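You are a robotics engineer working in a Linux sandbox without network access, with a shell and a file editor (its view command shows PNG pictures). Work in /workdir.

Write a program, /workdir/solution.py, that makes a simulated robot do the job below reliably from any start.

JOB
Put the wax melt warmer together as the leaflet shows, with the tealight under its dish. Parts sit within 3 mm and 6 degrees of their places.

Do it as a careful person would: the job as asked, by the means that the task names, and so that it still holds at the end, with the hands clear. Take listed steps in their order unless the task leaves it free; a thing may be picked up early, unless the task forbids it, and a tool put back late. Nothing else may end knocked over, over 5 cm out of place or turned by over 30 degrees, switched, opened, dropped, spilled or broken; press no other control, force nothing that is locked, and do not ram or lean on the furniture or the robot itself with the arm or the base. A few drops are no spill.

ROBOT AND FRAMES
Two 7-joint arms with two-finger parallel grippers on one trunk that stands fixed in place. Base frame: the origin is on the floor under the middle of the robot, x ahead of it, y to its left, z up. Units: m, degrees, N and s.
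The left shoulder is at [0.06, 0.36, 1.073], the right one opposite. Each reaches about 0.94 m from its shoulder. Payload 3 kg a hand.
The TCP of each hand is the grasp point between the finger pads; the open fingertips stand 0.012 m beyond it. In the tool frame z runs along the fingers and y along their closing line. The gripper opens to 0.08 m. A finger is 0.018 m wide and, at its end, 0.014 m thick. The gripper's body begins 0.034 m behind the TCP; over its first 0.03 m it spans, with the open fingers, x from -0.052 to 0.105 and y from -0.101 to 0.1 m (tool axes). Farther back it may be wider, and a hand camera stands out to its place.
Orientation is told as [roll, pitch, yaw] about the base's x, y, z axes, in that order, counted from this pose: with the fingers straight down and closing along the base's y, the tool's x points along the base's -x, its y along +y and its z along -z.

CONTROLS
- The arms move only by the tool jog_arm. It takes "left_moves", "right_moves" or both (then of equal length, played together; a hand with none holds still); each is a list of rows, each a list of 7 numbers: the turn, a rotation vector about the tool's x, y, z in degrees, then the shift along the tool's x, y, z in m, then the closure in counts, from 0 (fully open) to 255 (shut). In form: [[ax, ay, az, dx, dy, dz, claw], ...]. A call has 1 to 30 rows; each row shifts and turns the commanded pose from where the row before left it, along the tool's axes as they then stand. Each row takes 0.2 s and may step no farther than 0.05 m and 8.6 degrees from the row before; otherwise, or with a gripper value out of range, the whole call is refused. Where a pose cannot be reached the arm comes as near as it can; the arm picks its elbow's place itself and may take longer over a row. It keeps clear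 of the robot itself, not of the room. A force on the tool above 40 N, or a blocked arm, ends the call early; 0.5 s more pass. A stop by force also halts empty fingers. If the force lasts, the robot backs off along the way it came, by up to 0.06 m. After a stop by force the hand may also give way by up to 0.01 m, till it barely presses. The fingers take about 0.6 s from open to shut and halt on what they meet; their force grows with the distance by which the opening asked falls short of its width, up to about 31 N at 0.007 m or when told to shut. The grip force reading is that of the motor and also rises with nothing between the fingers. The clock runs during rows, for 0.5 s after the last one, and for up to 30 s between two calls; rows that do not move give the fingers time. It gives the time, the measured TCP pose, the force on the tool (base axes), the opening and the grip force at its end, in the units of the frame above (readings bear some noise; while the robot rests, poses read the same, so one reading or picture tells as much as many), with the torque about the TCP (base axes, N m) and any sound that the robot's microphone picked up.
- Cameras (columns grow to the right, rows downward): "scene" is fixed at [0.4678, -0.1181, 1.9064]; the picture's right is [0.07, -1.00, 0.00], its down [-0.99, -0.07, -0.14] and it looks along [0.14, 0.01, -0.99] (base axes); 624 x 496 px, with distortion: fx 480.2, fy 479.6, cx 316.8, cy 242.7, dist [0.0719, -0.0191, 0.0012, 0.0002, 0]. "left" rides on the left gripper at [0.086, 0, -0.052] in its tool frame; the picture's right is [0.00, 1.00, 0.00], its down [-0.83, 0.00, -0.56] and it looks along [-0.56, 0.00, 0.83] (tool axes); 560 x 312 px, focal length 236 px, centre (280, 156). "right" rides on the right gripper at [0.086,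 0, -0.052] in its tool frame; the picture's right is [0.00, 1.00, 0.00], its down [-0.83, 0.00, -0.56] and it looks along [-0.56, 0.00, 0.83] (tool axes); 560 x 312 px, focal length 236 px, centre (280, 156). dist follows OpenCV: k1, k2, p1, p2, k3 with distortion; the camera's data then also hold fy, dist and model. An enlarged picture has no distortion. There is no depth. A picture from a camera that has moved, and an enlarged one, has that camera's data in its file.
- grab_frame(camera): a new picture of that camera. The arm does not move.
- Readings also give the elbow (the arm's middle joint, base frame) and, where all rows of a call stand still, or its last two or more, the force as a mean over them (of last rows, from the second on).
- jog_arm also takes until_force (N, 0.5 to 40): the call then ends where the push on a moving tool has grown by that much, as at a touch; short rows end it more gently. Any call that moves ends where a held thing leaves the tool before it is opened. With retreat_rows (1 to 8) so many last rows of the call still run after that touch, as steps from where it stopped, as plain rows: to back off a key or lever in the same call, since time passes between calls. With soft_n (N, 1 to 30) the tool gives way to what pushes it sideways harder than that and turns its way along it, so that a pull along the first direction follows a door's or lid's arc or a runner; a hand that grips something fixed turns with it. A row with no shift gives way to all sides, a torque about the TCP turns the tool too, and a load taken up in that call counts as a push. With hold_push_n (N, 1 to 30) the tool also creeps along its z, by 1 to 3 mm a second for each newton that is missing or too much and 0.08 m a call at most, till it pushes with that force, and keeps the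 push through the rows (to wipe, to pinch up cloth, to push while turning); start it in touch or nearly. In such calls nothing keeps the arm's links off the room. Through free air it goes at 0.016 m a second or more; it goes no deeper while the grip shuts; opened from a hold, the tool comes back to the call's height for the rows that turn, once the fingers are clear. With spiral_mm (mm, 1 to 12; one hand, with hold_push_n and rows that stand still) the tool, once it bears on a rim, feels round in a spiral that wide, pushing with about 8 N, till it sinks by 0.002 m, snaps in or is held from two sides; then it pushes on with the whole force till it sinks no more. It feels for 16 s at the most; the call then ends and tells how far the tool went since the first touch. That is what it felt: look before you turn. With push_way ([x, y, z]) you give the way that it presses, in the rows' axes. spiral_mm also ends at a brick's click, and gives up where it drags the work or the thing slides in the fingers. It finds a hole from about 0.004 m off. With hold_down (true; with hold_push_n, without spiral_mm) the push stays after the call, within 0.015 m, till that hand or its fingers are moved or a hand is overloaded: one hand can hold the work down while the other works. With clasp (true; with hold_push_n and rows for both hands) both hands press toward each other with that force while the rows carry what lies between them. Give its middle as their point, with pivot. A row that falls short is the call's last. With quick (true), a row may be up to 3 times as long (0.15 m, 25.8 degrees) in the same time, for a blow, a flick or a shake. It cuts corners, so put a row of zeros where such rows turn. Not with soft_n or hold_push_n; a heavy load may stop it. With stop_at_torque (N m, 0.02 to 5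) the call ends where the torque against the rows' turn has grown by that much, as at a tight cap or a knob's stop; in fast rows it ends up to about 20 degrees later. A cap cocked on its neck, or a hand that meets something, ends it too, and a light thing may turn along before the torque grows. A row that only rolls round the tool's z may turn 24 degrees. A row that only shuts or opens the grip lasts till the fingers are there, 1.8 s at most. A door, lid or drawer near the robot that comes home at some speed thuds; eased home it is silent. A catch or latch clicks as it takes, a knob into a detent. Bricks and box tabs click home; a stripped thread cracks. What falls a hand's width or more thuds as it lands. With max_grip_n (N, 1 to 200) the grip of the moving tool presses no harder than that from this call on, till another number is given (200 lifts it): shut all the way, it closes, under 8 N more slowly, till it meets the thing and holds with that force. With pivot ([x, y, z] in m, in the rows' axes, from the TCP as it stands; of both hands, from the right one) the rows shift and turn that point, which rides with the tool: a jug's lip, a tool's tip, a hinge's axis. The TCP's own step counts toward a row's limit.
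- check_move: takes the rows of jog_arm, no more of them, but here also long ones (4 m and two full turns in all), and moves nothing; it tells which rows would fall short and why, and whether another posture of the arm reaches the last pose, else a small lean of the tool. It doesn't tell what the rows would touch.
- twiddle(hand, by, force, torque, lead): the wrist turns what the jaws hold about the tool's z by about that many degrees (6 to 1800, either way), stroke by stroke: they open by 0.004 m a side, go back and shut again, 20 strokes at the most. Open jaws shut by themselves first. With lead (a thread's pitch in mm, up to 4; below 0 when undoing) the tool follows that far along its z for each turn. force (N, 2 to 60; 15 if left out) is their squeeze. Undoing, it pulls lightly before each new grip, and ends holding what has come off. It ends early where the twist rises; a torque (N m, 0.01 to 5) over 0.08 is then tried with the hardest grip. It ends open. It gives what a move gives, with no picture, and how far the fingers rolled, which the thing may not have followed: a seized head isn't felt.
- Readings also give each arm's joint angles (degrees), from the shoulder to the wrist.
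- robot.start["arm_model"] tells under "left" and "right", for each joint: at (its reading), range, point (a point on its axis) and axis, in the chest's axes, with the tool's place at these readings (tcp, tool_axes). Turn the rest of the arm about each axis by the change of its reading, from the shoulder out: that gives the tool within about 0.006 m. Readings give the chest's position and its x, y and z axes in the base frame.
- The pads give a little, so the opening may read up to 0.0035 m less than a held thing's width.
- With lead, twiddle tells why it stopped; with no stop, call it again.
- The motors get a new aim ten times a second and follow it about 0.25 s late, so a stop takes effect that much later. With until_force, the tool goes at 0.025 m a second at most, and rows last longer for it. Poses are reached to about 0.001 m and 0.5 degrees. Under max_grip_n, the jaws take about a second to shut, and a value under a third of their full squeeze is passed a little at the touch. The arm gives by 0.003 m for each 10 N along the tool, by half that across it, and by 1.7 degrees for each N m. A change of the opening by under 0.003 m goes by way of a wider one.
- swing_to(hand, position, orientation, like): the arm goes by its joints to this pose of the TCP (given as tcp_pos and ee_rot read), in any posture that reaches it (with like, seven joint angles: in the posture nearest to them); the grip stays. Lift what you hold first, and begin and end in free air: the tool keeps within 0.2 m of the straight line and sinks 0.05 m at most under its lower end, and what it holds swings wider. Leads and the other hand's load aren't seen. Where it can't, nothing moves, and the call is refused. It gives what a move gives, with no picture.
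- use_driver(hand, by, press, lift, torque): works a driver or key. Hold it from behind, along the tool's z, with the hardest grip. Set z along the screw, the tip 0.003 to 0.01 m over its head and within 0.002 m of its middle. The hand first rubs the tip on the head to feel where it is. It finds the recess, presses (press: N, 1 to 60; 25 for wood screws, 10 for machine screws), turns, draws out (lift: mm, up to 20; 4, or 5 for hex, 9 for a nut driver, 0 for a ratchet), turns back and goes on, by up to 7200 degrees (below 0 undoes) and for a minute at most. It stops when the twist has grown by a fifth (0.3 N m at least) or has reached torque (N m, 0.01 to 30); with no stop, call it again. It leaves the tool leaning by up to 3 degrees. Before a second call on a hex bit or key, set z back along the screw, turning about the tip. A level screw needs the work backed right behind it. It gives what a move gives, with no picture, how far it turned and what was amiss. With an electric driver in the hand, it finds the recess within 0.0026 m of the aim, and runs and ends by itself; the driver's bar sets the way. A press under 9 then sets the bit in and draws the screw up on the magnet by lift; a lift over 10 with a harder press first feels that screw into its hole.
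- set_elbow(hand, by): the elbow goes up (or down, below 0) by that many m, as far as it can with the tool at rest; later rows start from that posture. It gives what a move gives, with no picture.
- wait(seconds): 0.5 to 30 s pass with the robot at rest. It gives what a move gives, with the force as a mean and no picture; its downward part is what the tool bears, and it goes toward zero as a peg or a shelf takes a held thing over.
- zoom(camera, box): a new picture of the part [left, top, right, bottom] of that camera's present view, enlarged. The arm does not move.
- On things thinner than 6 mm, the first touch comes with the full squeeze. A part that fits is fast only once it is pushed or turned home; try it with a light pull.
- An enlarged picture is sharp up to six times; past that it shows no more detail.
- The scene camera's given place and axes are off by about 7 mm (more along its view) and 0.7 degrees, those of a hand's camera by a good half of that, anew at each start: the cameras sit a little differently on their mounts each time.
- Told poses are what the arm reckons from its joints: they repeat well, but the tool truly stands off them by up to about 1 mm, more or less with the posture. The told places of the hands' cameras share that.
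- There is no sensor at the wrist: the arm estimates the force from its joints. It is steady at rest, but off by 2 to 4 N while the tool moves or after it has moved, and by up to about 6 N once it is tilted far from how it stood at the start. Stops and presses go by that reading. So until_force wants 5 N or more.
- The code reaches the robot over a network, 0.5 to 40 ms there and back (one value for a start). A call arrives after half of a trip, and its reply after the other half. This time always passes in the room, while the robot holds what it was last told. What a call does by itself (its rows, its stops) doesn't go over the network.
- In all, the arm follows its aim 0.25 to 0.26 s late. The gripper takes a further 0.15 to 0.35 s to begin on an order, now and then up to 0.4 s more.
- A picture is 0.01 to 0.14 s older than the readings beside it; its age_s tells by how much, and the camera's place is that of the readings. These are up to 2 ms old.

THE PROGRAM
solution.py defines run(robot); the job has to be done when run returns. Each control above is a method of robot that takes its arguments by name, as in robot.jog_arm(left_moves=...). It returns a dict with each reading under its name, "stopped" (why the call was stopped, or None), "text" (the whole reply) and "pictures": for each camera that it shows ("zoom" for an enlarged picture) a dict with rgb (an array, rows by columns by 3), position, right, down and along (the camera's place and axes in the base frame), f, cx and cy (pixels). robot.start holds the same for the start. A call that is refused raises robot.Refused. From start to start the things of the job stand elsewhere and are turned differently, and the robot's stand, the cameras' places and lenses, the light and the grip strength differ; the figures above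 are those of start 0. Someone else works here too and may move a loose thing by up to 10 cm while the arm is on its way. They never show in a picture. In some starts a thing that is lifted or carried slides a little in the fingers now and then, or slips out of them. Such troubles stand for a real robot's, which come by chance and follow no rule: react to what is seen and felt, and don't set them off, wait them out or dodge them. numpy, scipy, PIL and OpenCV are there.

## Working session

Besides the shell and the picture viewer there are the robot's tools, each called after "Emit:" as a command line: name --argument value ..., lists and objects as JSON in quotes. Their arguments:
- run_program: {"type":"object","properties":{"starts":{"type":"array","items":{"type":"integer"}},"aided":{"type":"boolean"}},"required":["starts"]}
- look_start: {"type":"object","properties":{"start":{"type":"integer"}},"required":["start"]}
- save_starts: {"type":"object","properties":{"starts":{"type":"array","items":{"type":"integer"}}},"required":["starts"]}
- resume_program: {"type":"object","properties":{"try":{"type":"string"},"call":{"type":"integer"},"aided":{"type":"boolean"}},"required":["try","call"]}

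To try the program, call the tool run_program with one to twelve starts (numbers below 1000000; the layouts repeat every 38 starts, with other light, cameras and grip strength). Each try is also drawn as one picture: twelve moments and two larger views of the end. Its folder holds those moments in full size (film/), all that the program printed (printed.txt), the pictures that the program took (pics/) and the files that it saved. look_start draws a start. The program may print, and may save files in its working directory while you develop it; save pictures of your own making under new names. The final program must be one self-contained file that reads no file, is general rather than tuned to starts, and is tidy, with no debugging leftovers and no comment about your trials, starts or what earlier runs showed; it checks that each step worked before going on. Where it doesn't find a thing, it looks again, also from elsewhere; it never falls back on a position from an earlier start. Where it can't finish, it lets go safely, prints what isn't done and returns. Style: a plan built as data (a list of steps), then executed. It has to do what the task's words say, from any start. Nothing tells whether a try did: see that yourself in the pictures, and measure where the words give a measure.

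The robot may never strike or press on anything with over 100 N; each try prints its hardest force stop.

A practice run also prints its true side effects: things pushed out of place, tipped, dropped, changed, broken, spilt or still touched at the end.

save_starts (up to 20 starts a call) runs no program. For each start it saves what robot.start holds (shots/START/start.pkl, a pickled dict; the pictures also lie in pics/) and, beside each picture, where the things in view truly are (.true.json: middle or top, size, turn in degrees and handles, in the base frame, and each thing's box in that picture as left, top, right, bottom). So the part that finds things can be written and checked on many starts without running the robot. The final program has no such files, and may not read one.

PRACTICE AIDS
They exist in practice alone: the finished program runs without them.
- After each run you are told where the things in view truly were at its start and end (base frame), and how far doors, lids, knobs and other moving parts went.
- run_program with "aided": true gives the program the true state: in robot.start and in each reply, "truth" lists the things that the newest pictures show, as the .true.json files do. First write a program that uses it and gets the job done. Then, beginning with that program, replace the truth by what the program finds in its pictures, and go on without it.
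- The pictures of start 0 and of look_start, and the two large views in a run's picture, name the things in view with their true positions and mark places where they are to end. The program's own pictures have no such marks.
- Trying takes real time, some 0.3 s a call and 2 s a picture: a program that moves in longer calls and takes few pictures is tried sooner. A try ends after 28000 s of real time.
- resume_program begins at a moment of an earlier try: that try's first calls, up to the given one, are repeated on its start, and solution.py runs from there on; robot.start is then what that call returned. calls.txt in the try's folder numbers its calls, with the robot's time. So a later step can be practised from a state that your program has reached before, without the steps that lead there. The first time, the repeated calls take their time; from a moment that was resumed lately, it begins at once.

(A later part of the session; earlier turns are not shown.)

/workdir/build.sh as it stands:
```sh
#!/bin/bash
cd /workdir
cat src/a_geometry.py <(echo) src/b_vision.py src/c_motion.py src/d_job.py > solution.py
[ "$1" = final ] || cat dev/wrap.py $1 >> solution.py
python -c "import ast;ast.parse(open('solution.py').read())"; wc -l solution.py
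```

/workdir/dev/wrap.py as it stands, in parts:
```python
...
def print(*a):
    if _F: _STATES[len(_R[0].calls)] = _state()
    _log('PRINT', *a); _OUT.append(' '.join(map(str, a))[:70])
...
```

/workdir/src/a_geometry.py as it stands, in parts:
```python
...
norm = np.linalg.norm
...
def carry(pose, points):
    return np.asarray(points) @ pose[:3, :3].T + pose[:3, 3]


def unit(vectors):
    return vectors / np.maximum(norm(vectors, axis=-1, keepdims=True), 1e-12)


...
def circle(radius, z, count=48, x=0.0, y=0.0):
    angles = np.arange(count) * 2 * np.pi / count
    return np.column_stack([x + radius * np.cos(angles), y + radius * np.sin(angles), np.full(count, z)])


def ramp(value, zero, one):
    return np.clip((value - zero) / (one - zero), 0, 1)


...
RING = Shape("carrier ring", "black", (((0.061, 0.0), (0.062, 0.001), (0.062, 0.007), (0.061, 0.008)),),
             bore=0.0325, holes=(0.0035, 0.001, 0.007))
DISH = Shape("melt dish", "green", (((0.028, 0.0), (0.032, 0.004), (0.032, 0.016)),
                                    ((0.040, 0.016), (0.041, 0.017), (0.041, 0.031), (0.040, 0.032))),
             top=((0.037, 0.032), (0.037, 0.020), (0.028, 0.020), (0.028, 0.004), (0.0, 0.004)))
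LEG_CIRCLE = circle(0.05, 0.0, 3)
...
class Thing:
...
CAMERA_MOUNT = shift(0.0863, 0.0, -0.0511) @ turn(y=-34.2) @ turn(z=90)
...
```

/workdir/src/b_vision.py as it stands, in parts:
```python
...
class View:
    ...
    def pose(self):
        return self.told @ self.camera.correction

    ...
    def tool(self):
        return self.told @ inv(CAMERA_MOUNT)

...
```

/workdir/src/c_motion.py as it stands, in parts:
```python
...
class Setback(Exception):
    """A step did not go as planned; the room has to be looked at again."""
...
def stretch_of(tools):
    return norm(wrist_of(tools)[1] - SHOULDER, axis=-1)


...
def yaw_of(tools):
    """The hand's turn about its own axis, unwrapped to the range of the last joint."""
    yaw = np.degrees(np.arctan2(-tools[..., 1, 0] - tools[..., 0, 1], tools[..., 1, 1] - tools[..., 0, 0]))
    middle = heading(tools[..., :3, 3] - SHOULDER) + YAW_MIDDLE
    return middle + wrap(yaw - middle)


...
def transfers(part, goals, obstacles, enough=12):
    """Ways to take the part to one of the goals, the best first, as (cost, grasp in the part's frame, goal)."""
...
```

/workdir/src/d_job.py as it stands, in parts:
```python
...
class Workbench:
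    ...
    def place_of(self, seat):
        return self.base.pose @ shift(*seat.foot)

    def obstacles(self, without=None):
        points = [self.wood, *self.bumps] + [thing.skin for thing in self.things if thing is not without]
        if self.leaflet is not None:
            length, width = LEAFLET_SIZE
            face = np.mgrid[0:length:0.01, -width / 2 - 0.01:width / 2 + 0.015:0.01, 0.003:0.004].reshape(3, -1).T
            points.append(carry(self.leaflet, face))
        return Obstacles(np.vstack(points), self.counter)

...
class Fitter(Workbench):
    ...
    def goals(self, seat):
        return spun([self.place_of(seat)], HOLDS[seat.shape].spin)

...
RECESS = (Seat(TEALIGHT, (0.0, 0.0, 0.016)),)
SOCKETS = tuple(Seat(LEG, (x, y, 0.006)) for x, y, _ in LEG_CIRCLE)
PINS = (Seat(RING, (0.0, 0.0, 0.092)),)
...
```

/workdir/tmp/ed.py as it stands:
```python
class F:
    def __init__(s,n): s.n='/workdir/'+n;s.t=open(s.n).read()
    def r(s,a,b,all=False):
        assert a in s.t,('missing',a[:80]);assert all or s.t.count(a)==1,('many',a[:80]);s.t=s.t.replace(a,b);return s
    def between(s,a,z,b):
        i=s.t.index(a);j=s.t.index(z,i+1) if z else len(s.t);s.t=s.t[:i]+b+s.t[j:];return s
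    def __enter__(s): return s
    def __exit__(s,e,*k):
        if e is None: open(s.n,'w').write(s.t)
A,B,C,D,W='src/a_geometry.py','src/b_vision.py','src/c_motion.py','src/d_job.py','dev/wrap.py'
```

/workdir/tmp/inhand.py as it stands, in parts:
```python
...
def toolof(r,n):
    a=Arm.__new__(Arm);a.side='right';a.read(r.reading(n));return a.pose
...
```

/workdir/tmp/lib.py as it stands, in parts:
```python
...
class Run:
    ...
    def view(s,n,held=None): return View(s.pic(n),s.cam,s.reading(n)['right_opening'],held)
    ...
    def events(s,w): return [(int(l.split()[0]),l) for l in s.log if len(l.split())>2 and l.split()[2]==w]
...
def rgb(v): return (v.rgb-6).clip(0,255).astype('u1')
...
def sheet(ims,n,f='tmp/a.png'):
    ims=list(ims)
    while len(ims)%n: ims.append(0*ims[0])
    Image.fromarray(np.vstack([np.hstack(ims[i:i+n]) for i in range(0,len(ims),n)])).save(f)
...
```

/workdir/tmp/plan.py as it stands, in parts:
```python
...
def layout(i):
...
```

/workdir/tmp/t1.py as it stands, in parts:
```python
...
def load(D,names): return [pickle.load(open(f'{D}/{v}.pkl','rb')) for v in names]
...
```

Emit:
run_program --starts '[195,196,197,198,199,200]' --aided true

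```text
start 195: the program ran to its end; ended at 476 s after 314 calls; force stops 0; side effects: none; picture: runs/029_start195/film.png
truly, at the start (base frame, m): warmer base middle [0.69, -0.242, 0.921], turned 46.0 degrees; white tealight middle [0.555, -0.227, 0.921], turned -44.0 degrees; brass leg middle [0.551, 0.029, 0.964], turned -93.0 degrees; brass leg middle [0.549, -0.021, 0.964], turned -93.0 degrees; brass leg middle [0.546, -0.071, 0.964], turned -93.0 degrees; carrier ring middle [0.716, -0.024, 0.928], turned -78.0 degrees; melt dish middle [0.67, -0.448, 0.926], turned 12.0 degrees; leg rack middle [0.549, -0.021, 0.923], turned -93.0 degrees; ring rest middle [0.716, -0.024, 0.917], turned -78.0 degrees
truly, at the end (base frame, m): warmer base middle [0.69, -0.242, 0.921], turned 47.0 degrees; white tealight middle [0.69, -0.242, 0.937], turned -56.0 degrees; brass leg middle [0.653, -0.207, 0.966], turned -141.0 degrees; brass leg middle [0.737, -0.228, 0.966], turned -119.0 degrees; brass leg middle [0.678, -0.29, 0.966], turned -147.0 degrees; carrier ring middle [0.69, -0.242, 1.006], turned -73.0 degrees; melt dish middle [0.689, -0.242, 1.01], turned 47.0 degrees; leg rack middle [0.549, -0.021, 0.923], turned -93.0 degrees
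truly, parts that move: sink unit cupboard door turns from 0 (shut) to 94 (open) degrees: 0 at the start, 0 to 0 on the way, 0 at the end
ok

start 196: the program ran to its end; ended at 470 s after 307 calls; force stops 0; side effects: none; picture: runs/029_start196/film.png
truly, at the start (base frame, m): warmer base middle [0.753, -0.245, 0.921], turned -105.0 degrees; white tealight middle [0.68, -0.524, 0.921], turned 49.0 degrees; brass leg middle [0.682, 0.056, 0.964], turned -92.0 degrees; brass leg middle [0.68, 0.006, 0.964], turned -92.0 degrees; brass leg middle [0.678, -0.044, 0.964], turned -92.0 degrees; carrier ring middle [0.839, -0.064, 0.928], turned -91.0 degrees; melt dish middle [0.826, -0.436, 0.926], turned 116.0 degrees; leg rack middle [0.68, 0.006, 0.923], turned -92.0 degrees
truly, at the end (base frame, m): warmer base middle [0.753, -0.245, 0.921], turned -105.0 degrees; white tealight middle [0.753, -0.244, 0.937], turned 67.0 degrees; brass leg middle [0.74, -0.196, 0.966], turned -107.0 degrees; brass leg middle [0.802, -0.257, 0.966], turned -125.0 degrees; brass leg middle [0.718, -0.28, 0.966], turned -137.0 degrees; carrier ring middle [0.754, -0.245, 1.006], turned 135.0 degrees; melt dish middle [0.753, -0.244, 1.01], turned 152.0 degrees
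ok

start 197: the program ran to its end; ended at 485 s after 314 calls; force stops 0; side effects: none; picture: runs/029_start197/film.png
truly, at the start (base frame, m): warmer base middle [0.656, -0.297, 0.921], turned -109.0 degrees; white tealight middle [0.574, -0.495, 0.921], turned -93.0 degrees; brass leg middle [0.543, -0.018, 0.964], turned -74.0 degrees; brass leg middle [0.557, -0.066, 0.964], turned -74.0 degrees; brass leg middle [0.571, -0.114, 0.964], turned -74.0 degrees; carrier ring middle [0.723, -0.089, 0.928], turned -92.0 degrees; melt dish middle [0.702, -0.463, 0.926], turned 129.0 degrees; leg rack middle [0.557, -0.066, 0.923], turned -74.0 degrees; ring rest middle [0.723, -0.089, 0.917], turned -92.0 degrees
truly, at the end (base frame, m): warmer base middle [0.656, -0.297, 0.921], turned -109.0 degrees; white tealight middle [0.656, -0.297, 0.937], turned -75.0 degrees; brass leg middle [0.646, -0.248, 0.966], turned -103.0 degrees; brass leg middle [0.618, -0.329, 0.966], turned -142.0 degrees; brass leg middle [0.703, -0.313, 0.966], turned -131.0 degrees; carrier ring middle [0.656, -0.297, 1.006], turned -109.0 degrees; melt dish middle [0.656, -0.296, 1.01], turned 146.0 degrees; leg rack middle [0.557, -0.066, 0.923], turned -74.0 degrees
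ok

start 198: the program ran to its end; ended at 488 s after 321 calls; force stops 0; side effects: none; picture: runs/029_start198/film.png
truly, at the start (base frame, m): warmer base middle [0.832, -0.27, 0.921], turned 75.0 degrees; white tealight middle [0.633, -0.262, 0.921], turned 132.0 degrees; brass leg middle [0.653, -0.051, 0.964], turned -90.0 degrees; brass leg middle [0.653, -0.101, 0.964], turned -90.0 degrees; brass leg middle [0.653, -0.151, 0.964], turned -90.0 degrees; carrier ring middle [0.78, -0.088, 0.928], turned -76.0 degrees; melt dish middle [0.696, -0.453, 0.926], turned -1.0 degrees; leg rack middle [0.653, -0.101, 0.923], turned -90.0 degrees; ring rest middle [0.78, -0.088, 0.917], turned -76.0 degrees
truly, at the end (base frame, m): warmer base middle [0.832, -0.27, 0.921], turned 75.0 degrees; white tealight middle [0.831, -0.271, 0.937], turned 118.0 degrees; brass leg middle [0.783, -0.257, 0.966], turned -96.0 degrees; brass leg middle [0.867, -0.235, 0.966], turned -129.0 degrees; brass leg middle [0.844, -0.318, 0.966], turned -123.0 degrees; carrier ring middle [0.832, -0.27, 1.006], turned -45.0 degrees; melt dish middle [0.831, -0.27, 1.01], turned -29.0 degrees; leg rack middle [0.653, -0.101, 0.923], turned -90.0 degrees
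truly, parts that move: sink unit cupboard door turns from 0 (shut) to 94 (open) degrees: 0 at the start, 0 to 0 on the way, 0 at the end
ok

start 199: the program ran to its end; ended at 707 s after 487 calls; force stops 0; side effects: none; picture: runs/029_start199/film.png
truly, at the start (base frame, m): warmer base middle [0.826, -0.228, 0.921], turned -93.0 degrees; white tealight middle [0.679, -0.315, 0.921], turned 69.0 degrees; brass leg middle [0.7, -0.048, 0.964], turned -84.0 degrees; brass leg middle [0.704, -0.098, 0.964], turned -84.0 degrees; brass leg middle [0.709, -0.148, 0.964], turned -84.0 degrees; carrier ring middle [0.873, -0.039, 0.928], turned -94.0 degrees; melt dish middle [0.816, -0.422, 0.926], turned 3.0 degrees; leg rack middle [0.704, -0.098, 0.923], turned -84.0 degrees; ring rest middle [0.873, -0.039, 0.917], turned -94.0 degrees
truly, at the end (base frame, m): warmer base middle [0.826, -0.228, 0.921], turned -93.0 degrees; white tealight middle [0.826, -0.228, 0.937], turned 46.0 degrees; brass leg middle [0.803, -0.184, 0.966], turned -88.0 degrees; brass leg middle [0.799, -0.27, 0.966], turned -126.0 degrees; brass leg middle [0.876, -0.231, 0.966], turned -127.0 degrees; carrier ring middle [0.826, -0.228, 1.006], turned -93.0 degrees; melt dish middle [0.826, -0.228, 1.01], turned -24.0 degrees; leg rack middle [0.704, -0.098, 0.923], turned -84.0 degrees
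carrier ring does not go into its place | carrier ring is no longer where it was

start 200: the program ran to its end; ended at 473 s after 311 calls; force stops 0; side effects: none; picture: runs/029_start200/film.png
truly, at the start (base frame, m): warmer base middle [0.839, -0.316, 0.921], turned 11.0 degrees; white tealight middle [0.655, -0.263, 0.921], turned 14.0 degrees; brass leg middle [0.681, 0.014, 0.964], turned -88.0 degrees; brass leg middle [0.683, -0.036, 0.964], turned -88.0 degrees; brass leg middle [0.684, -0.086, 0.964], turned -88.0 degrees; carrier ring middle [0.839, -0.037, 0.928], turned -62.0 degrees; melt dish middle [0.69, -0.39, 0.926], turned 18.0 degrees; leg rack middle [0.683, -0.036, 0.923], turned -88.0 degrees; ring rest middle [0.839, -0.037, 0.917], turned -62.0 degrees
truly, at the end (base frame, m): warmer base middle [0.839, -0.316, 0.921], turned 11.0 degrees; white tealight middle [0.84, -0.315, 0.937], turned -38.0 degrees; brass leg middle [0.83, -0.266, 0.966], turned -110.0 degrees; brass leg middle [0.802, -0.349, 0.966], turned -148.0 degrees; brass leg middle [0.887, -0.332, 0.966], turned -147.0 degrees; carrier ring middle [0.839, -0.316, 1.006], turned -109.0 degrees; melt dish middle [0.839, -0.316, 1.01], turned 66.0 degrees
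truly, parts that move: sink unit cupboard door turns from 0 (shut) to 94 (open) degrees: 0 at the start, 0 to 0 on the way, 0 at the end
ok
```

```bash
cd /workdir && ./build.sh; python tmp/sum.py 029; grep -h "INJECT" runs/029*/log.txt
```

```text
1641 solution.py
029_start195 470.5 71 follow; 209 follow
029_start196 464.2 71 follow; 164 follow; 284 SLID dish 7
029_start197 479.6 68 follow; 288 follow; 181 leg lowers 18.8,5.9
029_start198 481.7 70 follow; 131 follow
029_start199 701.4 71 follow; 171 follow; 316 ring does not go into its place; 330 moved ring; 363 moved ring; 363 ring is no longer where it was; 246 ring lowers 98.8,106.2,106.2,106.5,106.,106.3,5.4
029_start200 467.0 69 follow; 72 SLID tealight 6; 127 follow
 49   76.6 INJECT shove tealight [ 16.8 -26.4   0. ]
187  283.7 INJECT shove brass leg [ 31.5 -40.7   0. ]
 49   76.3 INJECT shove tealight [ -7.4 -20.    0. ]
142  217.7 INJECT shove brass leg [-67.3  39.8   0. ]
 46   73.9 INJECT shove tealight [37.1 20.2  0. ]
263  390.9 INJECT shove melt dish [47.2 41.9  0. ]
 48   75.4 INJECT shove tealight [-58.7   7.3   0. ]
109  166.6 INJECT shove brass leg [-69.1 -47.9   0. ]
 49   74.3 INJECT shove tealight [-63.6 -49.6   0. ]
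149  215.1 INJECT shove brass leg [-36.   -7.7   0. ]
 47   73.5 INJECT shove tealight [-41.9   0.    0. ]
105  164.6 INJECT shove brass leg [-40.8  22.5   0. ]
```

```bash
cd /workdir && awk '$1>=228 && $1<=460' runs/029_start199/log.txt | sed 's/stopped in row//; s/(right hand): the force on the tool changed by as much as was asked; the//; s/| r0.*//' | cut -c1-250
```

```text
229  336.3 inspect (0.4s) base@[ 827 -228  920] t0.0/0 e[ 0.7 -0.4 -0.8] y-0.2; leg@[ 799 -271  965] t0.1/0 e[ 0.5 -0.7 -1. ]; leg@[ 804 -184  965] t0.1/0 e[ 0.9  0.1 -0.9]; leg@[ 877 -231  965] t0.0/0 e[ 0.7 -0.2 -1.1]; tealight@[ 827 -229  936] t0.
235  345.0 examine (0.4s) ring@[873 -40 927] t0.5/0 e[ 0.4 -0.7 -1.3] y-0.2 
236  345.0 choose (0.1s) [830.7 -20.3 934.1] yaw66 tilt24 s0.696 -> [ 783.8 -209.8 1012.8] yaw67 tilt24 s0.618 | 
244  353.9 lower (0.0s) [831.2 -21.1 934.3] yaw66 tilt25 s0.696 | 
246  356.1 pick (0.1s) ring@[874 -40 927] t0.5/0 e[ 0.9 -1.  -1.3] y-0.2 off[-0.  -0.3  0.3] open 0.0304 
249  361.5 measure_load (0.4s) ring@[ 873  -38 1047] t0.7/0 e[ 2.   1.4 -1. ] y4.2 slid [-3.8 -0.6  1.6]  TRUE slid [-1.3 -0.6  0.7  0.9] 
252  366.9 measure_load (0.5s) ring@[ 827 -230 1040] t0.5/1 e[ 1.9  0.5 -1.4] y2.7 slid [ 1.1  0.  -0.5]  TRUE slid [-1.1 -0.4  0.1  1.2] 
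254  371.6   stopped:  12  [0.783, -0.2097, 1.0192] [0.8, -1.2, -1.4]
254  371.6 lower (0.0s) [ 783.  -209.7 1019.2] yaw62 tilt25 s0.610 foot [-0.1  0.1 98.8] | 
259  376.1 measure_load (0.4s) ring@[ 825 -230 1050] t9.4/9 e[-0.4 -1.3 -0.2] y10.7 slid [ 0.3  0.4 -3.4]  TRUE slid [-2.7 -1.2 -1.1  0.2] 
262  379.2 measure_load (0.4s) ring@[ 826 -230 1039] t0.1/0 e[-1.  -2.8 -0.8] y9.1 slid [ 1.1  0.3 -0.6]  TRUE slid [-3.1 -0.3 -1.2  1.5] | r1.00 r0.50 r0.89 r0.88 r0.21 r0.20 r0.06 r0.09 r0.22 r0.09 r0.05 r0.10 r0.09 r0.01
266  385.1   stopped:  8   [0.7873, -0.2058, 1.0294] [0.8, -0.2, -0.9]
266  385.1 lower (0.0s) [ 787.3 -205.8 1029.4] yaw56 tilt32 s0.614 foot [  0.1  -0.4 106.2] | 
271  389.3 measure_load (0.4s) ring@[ 826 -229 1046] t0.1/0 e[-0.9 -2.7 -0.5] y8.8 slid [0. 0. 0.]  TRUE slid [-2.8 -0.4 -1.   1.8] 
274  392.1 measure_load (0.4s) ring@[ 827 -228 1039] t0.4/0 e[ 0.3 -0.6 -0.6] y11.4 slid [-1.7  0.1  1.1]  TRUE slid [-2.5 -0.4 -1.1  1.8] 
278  397.8   stopped:  8   [0.7873, -0.2061, 1.0295] [0.8, -2.7, -1.5]
278  397.8 lower (0.0s) [ 787.3 -206.1 1029.5] yaw53 tilt32 s0.609 foot [ -0.3  -0.9 106.2] | 
283  402.1 measure_load (0.3s) ring@[ 826 -229 1047] t0.1/0 e[ 0.  -1.  -1.1] y11.5 slid [0. 0. 0.]  TRUE slid [-3.2 -0.3 -1.4  1.6] 
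286  404.7 measure_load (0.3s) ring@[ 826 -230 1039] t0.2/0 e[-0.9 -2.1 -0.7] y10.7 slid [ 0.9  0.2 -0.4]  TRUE slid [-3.3 -0.4 -0.8  1.2] 
290  410.3   stopped:  8   [0.7891, -0.2061, 1.0294] [0.3, -1.7, -1.0]
290  410.3 lower (0.0s) [ 789.1 -206.1 1029.4] yaw55 tilt32 s0.611 foot [  1.9  -0.7 106.5] | 
295  414.6 measure_load (0.4s) ring@[ 827 -229 1047] t0.1/0 e[-0.8 -2.2 -1.1] y10.7 slid [0. 0. 0.]  TRUE slid [-3.5 -0.2 -1.1  1.2] 
298  417.3 measure_load (0.3s) ring@[ 827 -228 1039] t0.0/0 e[ 0.3 -0.7 -1. ] y12.6 slid [-1.4 -0.1  0.8]  TRUE slid [-3.2 -0.3 -1.1  1.2] 
302  422.9   stopped:  7   [0.7856, -0.2042, 1.0292] [0.1, -1.1, -0.6]
302  422.9 lower (0.0s) [ 785.6 -204.2 1029.2] yaw53 tilt32 s0.606 foot [ -1.9   1.  106. ] | 
307  427.1 measure_load (0.4s) ring@[ 826 -228 1047] t0.2/0 e[ 0.5 -0.5 -0.3] y11.8 slid [0. 0. 0.]  TRUE slid [-2.6 -0.2 -0.7  2. ] 
310  429.9 measure_load (0.3s) ring@[ 826 -229 1039] t0.1/0 e[ 0.5 -0.2 -0.5] y12.8 slid [-0.7  0.1  0.5]  TRUE slid [-3.2 -0.4 -0.6  2. ] 
314  435.5   stopped:  8   [0.7873, -0.2074, 1.0293] [-0.2, -1.5, -1.9]
314  435.5 lower (0.0s) [ 787.3 -207.4 1029.3] yaw52 tilt33 s0.605 foot [  0.3  -2.  106.3] | 
316  437.8 put_in (6.8s) base@[ 826 -229  920] t0.0/0 e[ 0.4 -1.  -0.8] y-0.1 | b0.92 b0.97 b0.97 b0.96 b0.97 b0.96
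316  437.8 PRINT Setback: the carrier ring does not go into its place
321  455.8   stopped:  21  [0.6518, -0.3041, 0.9284] [0.5, -0.4, 0.1]
321  455.8 lower (0.0s) [ 651.8 -304.1  928.4] yaw52 tilt33 s0.458 foot [-129.8 -105.8    5.4] | 
324  460.1 put_down (0.1s)  | 
330  469.6   TRUTH MOVED carrier ring [0.826, -0.229, 1.04] -105.0 -> [0.69, -0.327, 0.914] -106.0 0
351  504.4 inspect (0.7s) base@[ 826 -229  920] t0.0/0 e[ 0.4 -0.6 -0.9] y-0.0; leg@[ 799 -271  965] t0.2/0 e[ 0.2 -0.8 -1. ]; leg@[ 804 -184  965] t0.0/0 e[ 0.5 -0.  -0.9]; leg@[ 877 -231  965] t0.1/0 e[ 0.6 -0.3 -1. ]; tealight@[ 827 -229  936] t0.
351  504.4 survey (6.5s) base@[ 826 -229  920] t0.0/0 e[ 0.4 -0.6 -0.9] y-0.0; leg@[ 799 -271  965] t0.2/0 e[ 0.2 -0.8 -1. ]; leg@[ 804 -184  965] t0.0/0 e[ 0.5 -0.  -0.9]; leg@[ 877 -231  965] t0.1/0 e[ 0.6 -0.3 -1. ]; tealight@[ 827 -229  936] t0.3
357  513.2 examine (0.5s) ring@[ 690 -328  913] t0.4/0 e[ 0.3 -0.7 -0.7] y-0.5 
358  513.2 choose (0.6s) [ 653.6 -298.5  921.1] yaw51 tilt0 s0.510 -> [ 784.1 -208.7 1013.1] yaw65 tilt0 s0.668 | 
363  521.6   TRUTH MOVED carrier ring [0.69, -0.327, 0.914] -106.0 -> [0.703, -0.354, 0.914] -106.0 0
363  521.6 pick (0.1s) ring@[ 690 -328  913] t0.4/0 e[-12.6  26.3  -0.7] y-0.5 off[ 0.1  0.3 39.9] open 0.0419 
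363  521.6 PRINT Setback: the carrier ring is no longer where it was
402  587.2 inspect (0.6s) base@[ 826 -229  920] t0.0/0 e[ 0.4 -0.6 -0.8] y-0.3; leg@[ 799 -271  965] t0.2/0 e[ 0.1 -0.7 -0.9]; leg@[ 804 -184  965] t0.1/0 e[ 0.6  0.1 -0.9]; leg@[ 876 -231  965] t0.1/0 e[ 0.5 -0.2 -1. ]; tealight@[ 827 -229  936] t0.
402  587.2 survey (9.6s) base@[ 826 -229  920] t0.0/0 e[ 0.4 -0.6 -0.8] y-0.3; leg@[ 799 -271  965] t0.2/0 e[ 0.1 -0.7 -0.9]; leg@[ 804 -184  965] t0.1/0 e[ 0.6  0.1 -0.9]; leg@[ 876 -231  965] t0.1/0 e[ 0.5 -0.2 -1. ]; tealight@[ 827 -229  936] t0.5
408  596.6 examine (0.4s) ring@[ 703 -355  913] t0.5/0 e[ 0.4 -1.  -0.7] y-0.3 
409  596.6 choose (0.5s) [ 678.7 -315.2  921.2] yaw32 tilt1 s0.533 -> [ 793.4 -195.4 1013.2] yaw45 tilt0 s0.680 | 
417  606.0 lower (0.0s) [ 679.4 -315.7  922.6] yaw32 tilt1 s0.534 | 
419  608.1 pick (0.1s) ring@[ 704 -355  913] t0.5/0 e[ 0.6 -1.2 -0.7] y-0.3 off[ 0.5 -0.4  1.3] open 0.0302 
422  613.2 measure_load (0.4s) ring@[ 703 -355 1041] t0.6/0 e[-0.8 -0.7 -0.5] y-1.3 slid [0. 0. 0.]  TRUE slid [-0.9 -1.2  0.2  1. ] 
425  618.1 measure_load (0.4s) ring@[ 827 -228 1039] t0.4/1 e[ 0.4 -0.3 -0.6] y-0.1 slid [-0.8 -0.8 -0.1]  TRUE slid [-0.6 -1.7  0.   0.9] 
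427  623.4   stopped:  13  [0.7939, -0.1953, 1.0143] [-0.4, 0.3, -1.2]
427  623.4 lower (0.0s) [ 793.9 -195.3 1014.3] yaw44 tilt1 s0.678 foot [ 0.6  0.  92.1] | 
430  625.4 measure_load (0.4s) ring@[ 827 -229 1005] t0.3/0 e[-0.2 -0.7 -0.6] y-0.4 slid [ 0.3  0.3 -0.1]  TRUE slid [-1.  -1.6 -0.2  0.9] 
432  628.6 put_in (1.7s) base@[ 827 -229  920] t0.0/0 e[ 0.5 -0.8 -0.8] y-0.2 | b0.97
443  642.1 inspect (0.4s) base@[ 827 -229  920] t0.0/0 e[ 0.7 -0.7 -1. ] y-0.4; ring@[ 827 -229 1005] t0.1/0 e[-0.1 -0.8 -1. ] y-0.3; leg@[ 799 -270  965] t0.0/0 e[ 0.2 -0.4 -1. ]; leg@[ 804 -184  965] t0.0/0 e[ 1.3  0.  -1. ]; leg@[ 877 -232  965] t
449  651.7 examine (0.3s) dish@[ 816 -423  925] t0.6/0 e[ 0.  -0.9 -0.6] | d0.86 d0.59 d0.85 d0.82 d0.89
450  651.7 choose (0.1s) [ 799.4 -457.5  943.1] yaw-26 tilt1 s0.665 -> [ 795.8 -251.6 1026.6] yaw-53 tilt0 s0.675 | 
459  663.7 lower (0.0s) [ 799.2 -457.8  943.3] yaw-26 tilt0 s0.664 | 
```

```bash
cd /workdir && cat tmp/ringhand.py; cat > tmp/x.py <<'E'
from lib import *
R=Run('029_start199')
sheet([(255*(rgb(R.view(n))/255)**.6).astype('u1') for n in (249,252,262,425)],2)
E
python tmp/x.py
```

```text
from lib import *
from inhand import toolof
import lib
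def cases():
  for D in sorted(glob.glob('runs/01[89]_*')+glob.glob('runs/02[0-2]_*')):
    r=Run(D)
    picks=[n for n,l in r.events('pick') if 'ring@' in l and float(l.split('open ')[1].split()[0])<.0335]
    if picks:
        n=picks[0];ex=[m for m,l in r.events('examine') if m<n][-1];ns=r.before(ex,2)
        tr=lambda m:[t for t in r.calls[m-1][2]['truth'] if t['name']=='carrier ring'][0]
        t=tr(ns[-1]);p=mk(t);V=[r.view(m) for m in ns];fit([p],V,ANY_WAY)
        fit([p],[r.view([m for m in r.idx if ex<m<=n][0])],SLIDING)
        low=[m for m,l in r.events('lower') if m>n];ms=[m for m,l in r.events('measure_load') if n<m<(low[0] if low else 0) and m in r.idx]
        if ms: yield D,r,inv(toolof(r,n))@p.pose,ms[-1],tr(ms[-1]),dict(r.events('measure_load'))[ms[-1]].split('TRUE slid')[1].split('|')[0]
ye=lambda p,t:wrap(heading(p.pose[:3,0])-t['yaw']-90,120)
if __name__=='__main__':
  for D,r,load,m,t,sl in cases():
    tool=toolof(r,m);h=Thing(RING,tool@load);v=r.view(m,h);grip=carry(tool,UP*PAD_MIDDLE);frame=shift(*grip)@turn(z=heading(tool[:3,1])-90);res=[]
    for h.pose,play,doubt in ways_to_hang(h,grip):
        s=fit([h],[v],play,WIDE,frame);y=ye(h,t);turn_to_holes(h,[v],span=10.);res.append((s-doubt,doubt,'%.2f y%.1f>%.1f %s'%(s,y,ye(h,t),(h.middle-t['centre'])*1e3)))
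    b=max(res)
    if b[1] or abs(float(res[0][2].split('y')[1].split('>')[0]))>1.2: P(D[5:],'T%.0f'%tilt_of(-tool[:3,2]),sl,t['tilt'],'|',res[0][2],'|',b[1],b[2])
```

View /workdir/tmp/a.png

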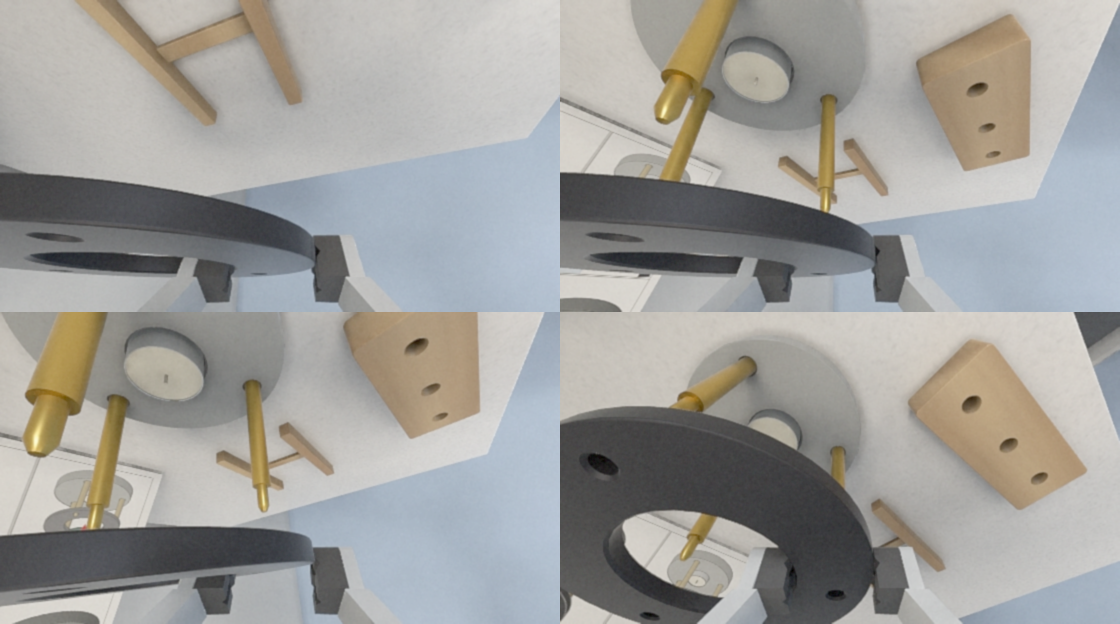

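```bash
cd /workdir && cat > tmp/x.py <<'E'
from lib import *
from inhand import toolof
import re
rows=[]
for D in sorted(glob.glob('runs/02[3-9]_*')):
    r=Run(D)
    for n,l in r.events('pick'):
        if 'ring@' not in l or float(l.split('open ')[1].split()[0])>.0335: continue
        low=[(m,l) for m,l in r.events('lower') if m>n and 'foot' in l]
        ms=[(m,l) for m,l in r.events('measure_load') if n<m<(low[0][0] if low else 0) and 'ring@' in l]
        if len(ms)!=2 or ms[0][0]>n+6: continue
        m,l=ms[-1];tool=toolof(r,m)
        rows.append((round(np.degrees(np.arcsin(-tool[2,0]))),D[5:],re.search(r' e(\[.*?\] y\S+)',l).group(1),l.split('TRUE slid')[1].split('|')[0],low[0][1].split('foot')[1]))
for q in sorted(rows):
    if abs(q[0])>3: P(*q)
y=[abs(float(q[2].split('y')[1])) for q in rows if abs(q[0])<=3];P(len(y),np.sort(y))
E
python tmp/x.py
```

```text
-8 023_start144 [0.1 0.2 0.3] y0.6  [-0.2  0.3  0.  -0. ]   [ 0.2  0.4 92.2] | 
-8 024_start163 [ 0.2 -0.4 -0.9] y-0.9  [ 0.5 -0.9 -0.4  0.6]   [ 0.6  0.  92.6] | 
8 023_start142 [-0.1  0.4 -1.2] y-0.2  [-0.9  0.1 -0.1  2. ]   [ 0.2  0.1 91.9] | 
8 025_start180 [-0.8  0.4  0.3] y-0.0  [-1.1  0.1  0.5  2.2]   [-0.8 -0.1 92.4] | 
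8 026_start194 [-0.3 -0.2 -0.4] y0.0  [-0.9 -1.2  0.2 -0.3]   [ 0.9 -0.  91.6] | 
16 026_start131 [ 0.4  0.1 -1.2] y0.4  [-0.9  0.4  0.1  1.3]   [ 0.1 -1.  91.7] | 
16 029_start200 [-0.2 -0.5 -0.4] y-0.8  [-0.9 -0.3  0.2  1.8]   [ 0.6  0.7 92.3] | 
24 029_start199 [ 1.9  0.5 -1.4] y2.7  [-1.1 -0.4  0.1  1.2]   [-0.1  0.1 98.8] | 
43 [0.  0.  0.  0.  0.1 0.1 0.1 0.1 0.1 0.1 0.1 0.1 0.1 0.2 0.2 0.2 0.2 0.2 0.2 0.3 0.3 0.3 0.3 0.4 0.4 0.5 0.5 0.6 0.6 0.6 0.6 0.6 0.6 0.6 0.7 0.7 0.7 0.8 0.8 0.8 0.8 0.8 1.2]
```

```bash
cd /workdir && cat tmp/plan.py | head -40; ls shots | wc -l
```

```text
# offline feasibility of the planner on the true layouts
import json,glob,sys
exec(open('solution.py').read());print=builtins.print
class Rob:
    start=pickle.load(open('shots/0/start.pkl','rb'));Refused=KeyError
    def check_move(s,**k): return {'text':''}
def layout(i):
    T={}
    for f in glob.glob(f'shots/{i}/pics/*.true.json'):
        for t in json.load(open(f))['things']: T[t['name'],tuple(t['centre'])]=t
    _R[:]=[_Rec(Rob())];F=Fitter(_R[0]);W=[np.empty((0,3))]
    for t in T.values():
        P=shift(*t['centre'][:2],t['foot_top_z'][0])@turn(z=t['yaw']+90)
        if t['name']=='warmer base':F.base=Thing(BASE,P)
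        elif t['name'] in _SH:F.loose.append(Thing(_SH[t['name']],P))
        elif t['name']=='leaflet':F.leaflet=shift(*t['centre'][:2],.91)@turn(z=t['yaw']+90)@shift(-.0965)@turn(y=-62)
        elif t['name']=='leg rack':W.append(carry(P,np.mgrid[-.03:.031:.003,-.075:.076:.003,.006:.027:.01].reshape(3,-1).T))
        elif t['name']=='ring rest':
            g=np.mgrid[-.048:.049:.003,-.07:.071:.003,.006:.015:.008].reshape(3,-1).T;W.append(carry(P,g[(abs(g[:,0])>.037)|(abs(g[:,1])<.006)]))
    F.wood=np.vstack(W);return F
if __name__=='__main__':
  for i in range(38):
    F=layout(i);out=[]
    if F.base is None: print(i,'no base');continue
    for st in PLAN:
        sh=st.seats[0].shape;parts=sorted((p for p in F.loose if p.shape is sh),key=lambda p:norm(p.middle-F.base.middle))
        if not parts: out.append('-');continue
        seat=max((s for s in st.seats if s not in F.seated),key=lambda s:norm(F.place_of(s)[:3,3]-parts[-1].middle));p=parts[0]
        t0=time.time();w=F.choose(p,F.goals(seat));t1=time.time();F.loose.remove(p)
        if w:
            a,b=p.pose@w[0],raised(w[1]@w[0],HOLDS[sh].depth+ENTRY);r=F.obstacles().route(a,b,[HOLDS[sh].width],Thing(sh,inv(w[0])))
            out.append('%s y%d/%d t%d/%d z%d %.1f+%.1fs'%(sh.name[-3:],yaw_of(a),yaw_of(b),round(tilt_of(-a[:3,2])),round(tilt_of(-b[:3,2])),1e3*max((q@inv(w[0]))[2,3] for q in r[1])-910,t1-t0,time.time()-t1))
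        else: out.append(sh.name+' NONE')
        F.seated[seat]=Thing(sh,F.place_of(seat))
    print(i,'L' if F.leaflet is not None else '-','|'.join(out))
38
```

```bash
cd /workdir && cat > tmp/x.py <<'E'
import plan
from plan import *
g0=plan.grips_on
def g1(part):
    t,c=g0(part)
    return t,np.where(-t[:,2,0]>.33,np.inf,c)
for i in range(38):
    F=layout(i)
    ring=[p for p in F.loose if p.shape is RING]
    if F.base is None or not ring: print(i,'missing');continue
    p=ring[0];F.loose=[q for q in F.loose if q.shape in(RING,DISH)]
    for s in RECESS+SOCKETS: F.seated[s]=Thing(s.shape,F.place_of(s))
    out=[]
    for g in (g0,g1):
        plan.grips_on=g
        w=transfers(p,F.goals(PINS[0]),F.obstacles(p))
        if not w: out.append('NONE');continue
        c,gr,go=w[0];a,b=p.pose@gr,go@gr;low=np.degrees(np.arcsin(-a[2,0]))
        out.append('c%.1f y%d/%d low%d s%.3f/%.3f'%(c,yaw_of(a),yaw_of(b),round(low),stretch_of(a),stretch_of(b)))
        if abs(low)<10: break
    if len(out)>1: print(i,p.middle*1e3,out)
E
python tmp/x.py
```

```text
9 [873. -39. 928.] ['c2.3 y10/11 low24 s0.702/0.623', 'c4.2 y139/140 low-32 s0.699/0.596']
10 [839. -37. 928.] ['c1.3 y50/2 low16 s0.687/0.651', 'c1.3 y50/2 low16 s0.687/0.651']
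12 [ 877. -136.  928.] ['c1.6 y119/45 low-16 s0.703/0.545', 'c1.6 y119/45 low-16 s0.703/0.545']
13 [847. -26. 928.] ['c1.4 y59/-21 low16 s0.697/0.645', 'c1.4 y59/-21 low16 s0.697/0.645']
17 [855. -54. 928.] ['c1.3 y70/25 low16 s0.694/0.595', 'c1.3 y70/25 low16 s0.694/0.595']
```

```bash
cd /workdir && cat > tmp/e.py <<'E'
from ed import *
with F(C) as f:
    f.r('''        if part.shape.holes:        # from a grip between two holes, the camera sees best how they are turned
            askew += ramp(norm(tools[:, None, :3, 3] - carry(part.pose, LEG_CIRCLE), axis=2).min(1), 0.04, 0.02) / 3
''','''        if part.shape.holes:        # the camera sees them best from a grip between two, and not at all edge-on
            askew += ramp(norm(tools[:, None, :3, 3] - carry(part.pose, LEG_CIRCLE), axis=2).min(1), 0.04, 0.02) / 3
            askew += 3 * ramp(down[:, 0], 0.30, 0.35)
''')
with F(D) as f:
    f.r('''        for aside in [*np.zeros((3, 3)), *circle(0.0015, 0.0, 3)]:
''','''        for aside in [*np.zeros((3, 3)), *circle(0.0015, 0.0, 3)]:
            if shape.holes and unit(CAMERA_MOUNT[:3, 3] - self.load.middle) @ self.load.axis < 0.19:
                raise Setback(f"the camera cannot see the holes of the {shape.name} as it is held")
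''')
E
python tmp/e.py && ./build.sh; python -c "print([(s,s%38) for s in (237,275,313,240,241,245)])"
```

```text
1644 solution.py
[(237, 9), (275, 9), (313, 9), (240, 12), (241, 13), (245, 17)]
```

Emit:
run_program --starts '[237,275,313,240,241,245]' --aided true

```text
start 237: the program ran to its end; ended at 579 s after 373 calls; force stops 0; side effects: none; picture: runs/030_start237/film.png
truly, at the start (base frame, m): warmer base middle [0.826, -0.228, 0.921], turned -93.0 degrees; white tealight middle [0.679, -0.315, 0.921], turned 69.0 degrees; brass leg middle [0.7, -0.048, 0.964], turned -84.0 degrees; brass leg middle [0.704, -0.098, 0.964], turned -84.0 degrees; brass leg middle [0.709, -0.148, 0.964], turned -84.0 degrees; carrier ring middle [0.873, -0.039, 0.928], turned -94.0 degrees; melt dish middle [0.816, -0.422, 0.926], turned 3.0 degrees; leg rack middle [0.704, -0.098, 0.923], turned -84.0 degrees
truly, at the end (base frame, m): warmer base middle [0.826, -0.228, 0.921], turned -93.0 degrees; white tealight middle [0.826, -0.229, 0.937], turned 68.0 degrees; brass leg middle [0.803, -0.184, 0.966], turned -78.0 degrees; brass leg middle [0.799, -0.27, 0.966], turned -126.0 degrees; brass leg middle [0.876, -0.231, 0.966], turned -121.0 degrees; carrier ring middle [0.826, -0.228, 1.006], turned -93.0 degrees; melt dish middle [0.826, -0.228, 1.01], turned 92.0 degrees; leg rack middle [0.704, -0.098, 0.923], turned -84.0 degrees
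tealight is no longer where it was | Setback: stopped in row 13 (right hand): the held thing left the tool; | melt dish has slippe

start 275: the program ran to its end; ended at 407 s after 270 calls; force stops 0; side effects: none; picture: runs/030_start275/film.png
truly, at the start (base frame, m): warmer base middle [0.826, -0.228, 0.921], turned -93.0 degrees; white tealight middle [0.679, -0.315, 0.921], turned 69.0 degrees; brass leg middle [0.7, -0.048, 0.964], turned -84.0 degrees; brass leg middle [0.704, -0.098, 0.964], turned -84.0 degrees; brass leg middle [0.709, -0.148, 0.964], turned -84.0 degrees; carrier ring middle [0.873, -0.039, 0.928], turned -94.0 degrees; melt dish middle [0.816, -0.422, 0.926], turned 3.0 degrees; leg rack middle [0.704, -0.098, 0.923], turned -84.0 degrees; ring rest middle [0.873, -0.039, 0.917], turned -94.0 degrees
truly, at the end (base frame, m): warmer base middle [0.826, -0.228, 0.921], turned -93.0 degrees; white tealight middle [0.825, -0.228, 0.937], turned 48.0 degrees; brass leg middle [0.803, -0.184, 0.966], turned -81.0 degrees; brass leg middle [0.799, -0.27, 0.966], turned -128.0 degrees; brass leg middle [0.876, -0.231, 0.966], turned -124.0 degrees; carrier ring middle [0.826, -0.228, 1.006], turned -93.0 degrees; melt dish middle [0.826, -0.228, 1.01], turned -29.0 degrees
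ok

start 313: the program ran to its end; ended at 410 s after 274 calls; force stops 0; side effects: none; picture: runs/030_start313/film.png
truly, at the start (base frame, m): warmer base middle [0.826, -0.228, 0.921], turned -93.0 degrees; white tealight middle [0.679, -0.315, 0.921], turned 69.0 degrees; brass leg middle [0.7, -0.048, 0.964], turned -84.0 degrees; brass leg middle [0.704, -0.098, 0.964], turned -84.0 degrees; brass leg middle [0.709, -0.148, 0.964], turned -84.0 degrees; carrier ring middle [0.873, -0.039, 0.928], turned -94.0 degrees; melt dish middle [0.816, -0.422, 0.926], turned 3.0 degrees; leg rack middle [0.704, -0.098, 0.923], turned -84.0 degrees; ring rest middle [0.873, -0.039, 0.917], turned -94.0 degrees
truly, at the end (base frame, m): warmer base middle [0.826, -0.228, 0.921], turned -93.0 degrees; white tealight middle [0.826, -0.228, 0.937], turned 54.0 degrees; brass leg middle [0.803, -0.184, 0.966], turned -81.0 degrees; brass leg middle [0.799, -0.27, 0.966], turned -128.0 degrees; brass leg middle [0.876, -0.231, 0.966], turned -117.0 degrees; carrier ring middle [0.826, -0.228, 1.006], turned 148.0 degrees; melt dish middle [0.827, -0.228, 1.01], turned -41.0 degrees; leg rack middle [0.704, -0.098, 0.923], turned -84.0 degrees
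ok

start 240: the program ran to its end; ended at 402 s after 271 calls; force stops 0; side effects: none; picture: runs/030_start240/film.png
truly, at the start (base frame, m): warmer base middle [0.632, -0.251, 0.921], turned 79.0 degrees; white tealight middle [0.743, -0.52, 0.921], turned -127.0 degrees; brass leg middle [0.673, -0.005, 0.964], turned -88.0 degrees; brass leg middle [0.675, -0.055, 0.964], turned -88.0 degrees; brass leg middle [0.677, -0.105, 0.964], turned -88.0 degrees; carrier ring middle [0.877, -0.136, 0.928], turned -87.0 degrees; melt dish middle [0.848, -0.351, 0.926], turned -174.0 degrees; leg rack middle [0.675, -0.055, 0.923], turned -88.0 degrees
truly, at the end (base frame, m): warmer base middle [0.632, -0.251, 0.921], turned 79.0 degrees; white tealight middle [0.632, -0.252, 0.937], turned -119.0 degrees; brass leg middle [0.664, -0.213, 0.966], turned -99.0 degrees; brass leg middle [0.582, -0.242, 0.966], turned -115.0 degrees; brass leg middle [0.648, -0.298, 0.966], turned -130.0 degrees; carrier ring middle [0.631, -0.251, 1.006], turned -40.0 degrees; melt dish middle [0.632, -0.251, 1.01], turned 160.0 degrees
ok

start 241: the program ran to its end; ended at 404 s after 268 calls; force stops 0; side effects: none; picture: runs/030_start241/film.png
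truly, at the start (base frame, m): warmer base middle [0.793, -0.242, 0.921], turned 47.0 degrees; white tealight middle [0.642, -0.442, 0.921], turned -158.0 degrees; brass leg middle [0.632, 0.017, 0.964], turned -89.0 degrees; brass leg middle [0.633, -0.033, 0.964], turned -89.0 degrees; brass leg middle [0.634, -0.083, 0.964], turned -89.0 degrees; carrier ring middle [0.847, -0.026, 0.928], turned -112.0 degrees; melt dish middle [0.756, -0.5, 0.926], turned 127.0 degrees; leg rack middle [0.633, -0.033, 0.923], turned -89.0 degrees; ring rest middle [0.847, -0.026, 0.917], turned -112.0 degrees
truly, at the end (base frame, m): warmer base middle [0.793, -0.242, 0.921], turned 47.0 degrees; white tealight middle [0.793, -0.242, 0.937], turned -160.0 degrees; brass leg middle [0.757, -0.208, 0.966], turned -138.0 degrees; brass leg middle [0.841, -0.228, 0.966], turned -109.0 degrees; brass leg middle [0.782, -0.291, 0.966], turned -139.0 degrees; carrier ring middle [0.793, -0.243, 1.006], turned 166.0 degrees; melt dish middle [0.793, -0.242, 1.01], turned 153.0 degrees
ok

start 245: the program ran to its end; ended at 405 s after 269 calls; force stops 0; side effects: none; picture: runs/030_start245/film.png
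truly, at the start (base frame, m): warmer base middle [0.783, -0.225, 0.921], turned 96.0 degrees; white tealight middle [0.671, -0.304, 0.921], turned -106.0 degrees; brass leg middle [0.675, 0.029, 0.964], turned -87.0 degrees; brass leg middle [0.678, -0.021, 0.964], turned -87.0 degrees; brass leg middle [0.68, -0.071, 0.964], turned -87.0 degrees; carrier ring middle [0.855, -0.054, 0.928], turned -100.0 degrees; melt dish middle [0.84, -0.462, 0.926], turned -19.0 degrees; leg rack middle [0.678, -0.021, 0.923], turned -87.0 degrees
truly, at the end (base frame, m): warmer base middle [0.783, -0.225, 0.921], turned 96.0 degrees; white tealight middle [0.783, -0.224, 0.937], turned -117.0 degrees; brass leg middle [0.804, -0.179, 0.966], turned -151.0 degrees; brass leg middle [0.733, -0.23, 0.966], turned -133.0 degrees; brass leg middle [0.812, -0.265, 0.966], turned -134.0 degrees; carrier ring middle [0.783, -0.225, 1.006], turned -144.0 degrees; melt dish middle [0.783, -0.224, 1.01], turned -37.0 degrees
truly, parts that move: sink unit cupboard door turns from 0 (shut) to 94 (open) degrees: 0 at the start, 0 to 0 on the way, 0 at the end
ok
```

```bash
cd /workdir && python tmp/sum.py 030; for d in runs/030*; do echo $d; grep -A7 -m1 -E "examine.*ring@" $d/log.txt | grep -E "choose|measure" | sed 's/| r[01].*//' | cut -c1-190; done
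```

```text
030_start237 572.9 43 moved tealight; 43 tealight is no longer where it was; 290 dish has slipped; 296 moved dish
030_start240 396.8 55 SLID tealight 4; 129 SLID leg 28
030_start241 398.8 
030_start245 399.0 
030_start275 401.0 
030_start313 403.7 
runs/030_start237
237  358.9 choose (0.1s) [844.4 -76.9 938.2] yaw143 tilt32 s0.694 -> [ 798.5 -266.3 1016.4] yaw144 tilt32 s0.593 | 
251  379.6 measure_load (0.6s) ring@[ 873  -40 1038] t0.1/1 e[-2.1  0.4 -0.1] y0.9 slid [0. 0. 0.]  TRUE slid [ 1.  -0.8  1.2 -1.1] 
254  385.6 measure_load (0.6s) ring@[ 827 -227 1039] t0.6/1 e[-1.1 -0.4 -0.3] y-0.2 slid [ 0.8 -0.5  0.6]  TRUE slid [ 0.9 -1.3  0.9 -1.5] 
runs/030_start240
193  282.3 choose (0.1s) [ 829.7 -138.5  933.2] yaw-88 tilt16 s0.702 -> [ 600.2 -286.8 1012. ] yaw-42 tilt16 s0.521 | 
207  305.2 measure_load (0.5s) ring@[ 862 -141 1047] t0.3/0 e[ 0.4 -2.1 -1.5] y-1.8 slid [0. 0. 0.]  TRUE slid [ 1.3 -0.5  0.4  2. ] 
210  311.7 measure_load (0.6s) ring@[ 630 -250 1038] t0.4/0 e[ 0.5 -0.4 -1.4] y-0.3 slid [1.3 0.2 0.7]  TRUE slid [ 1.2 -0.1  0.7  1.4] 
runs/030_start241
187  284.7 choose (0.1s) [805.2  -5.6 934.9] yaw63 tilt16 s0.694 -> [ 808.4 -198.5 1013.3] yaw-18 tilt16 s0.642 | 
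201  305.2 measure_load (0.5s) ring@[ 846  -29 1048] t0.5/0 e[ 0.7 -1.5  0.2] y0.1 slid [0. 0. 0.]  TRUE slid [-0.   0.   0.1 -0. ] 
204  312.6 measure_load (0.5s) ring@[ 793 -242 1042] t0.7/1 e[-0.9  0.3  0.6] y0.8 slid [ 0.5  1.5 -1. ]  TRUE slid [ 0.7  0.1 -0.7  0.3] 
runs/030_start245
191  286.7 choose (0.1s) [813.7 -31.  934.6] yaw62 tilt16 s0.691 -> [ 769.7 -179.8 1013.3] yaw17 tilt16 s0.602 | 
205  307.1 measure_load (0.4s) ring@[ 855  -54 1040] t0.8/0 e[-0.9 -2.8  0.4] y-1.7 slid [0. 0. 0.]  TRUE slid [-2.8  0.4  1.3  2. ] 
208  312.1 measure_load (0.7s) ring@[ 784 -223 1041] t0.5/0 e[-0.6  0.2  1.1] y-0.0 slid [-1.3  0.8 -0.5]  TRUE slid [-1.7  0.2  0.8  2.1] 
runs/030_start275
189  278.2 choose (0.1s) [841.6 -73.5 938.6] yaw137 tilt32 s0.702 -> [ 796.1 -263.3 1017. ] yaw139 tilt32 s0.599 | 
203  299.2 measure_load (0.6s) ring@[ 867  -41 1039] t0.7/0 e[-1.1  0.7  0.1] y1.2 slid [0. 0. 0.]  TRUE slid [ 0.8 -0.8  0.6 -1.6] 
206  305.3 measure_load (0.8s) ring@[ 829 -229 1041] t0.3/1 e[ 0.5  0.3 -0.3] y-0.5 slid [ 1.  -0.2  0.7]  TRUE slid [ 0.8 -0.3  0.1 -2.1] 
runs/030_start313
189  273.0 choose (0.1s) [887.5 -84.9 936.6] yaw197 tilt25 s0.706 -> [ 781.  -219.6 1014.8] yaw78 tilt24 s0.700 | 
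203  297.1 measure_load (0.6s) ring@[ 861  -45 1057] t1.0/0 e[-2.4 -1.7  1.3] y1.9 slid [0. 0. 0.]  TRUE slid [ 2.4  0.2  1.5 -2. ] 
207  307.4 measure_load (0.5s) ring@[ 825 -231 1041] t0.3/1 e[ 1.1 -0.4  1.2] y-0.5 slid [ 2.2 -0.7  0.9]  TRUE slid [ 2.   1.7  1.  -2.6] 
```

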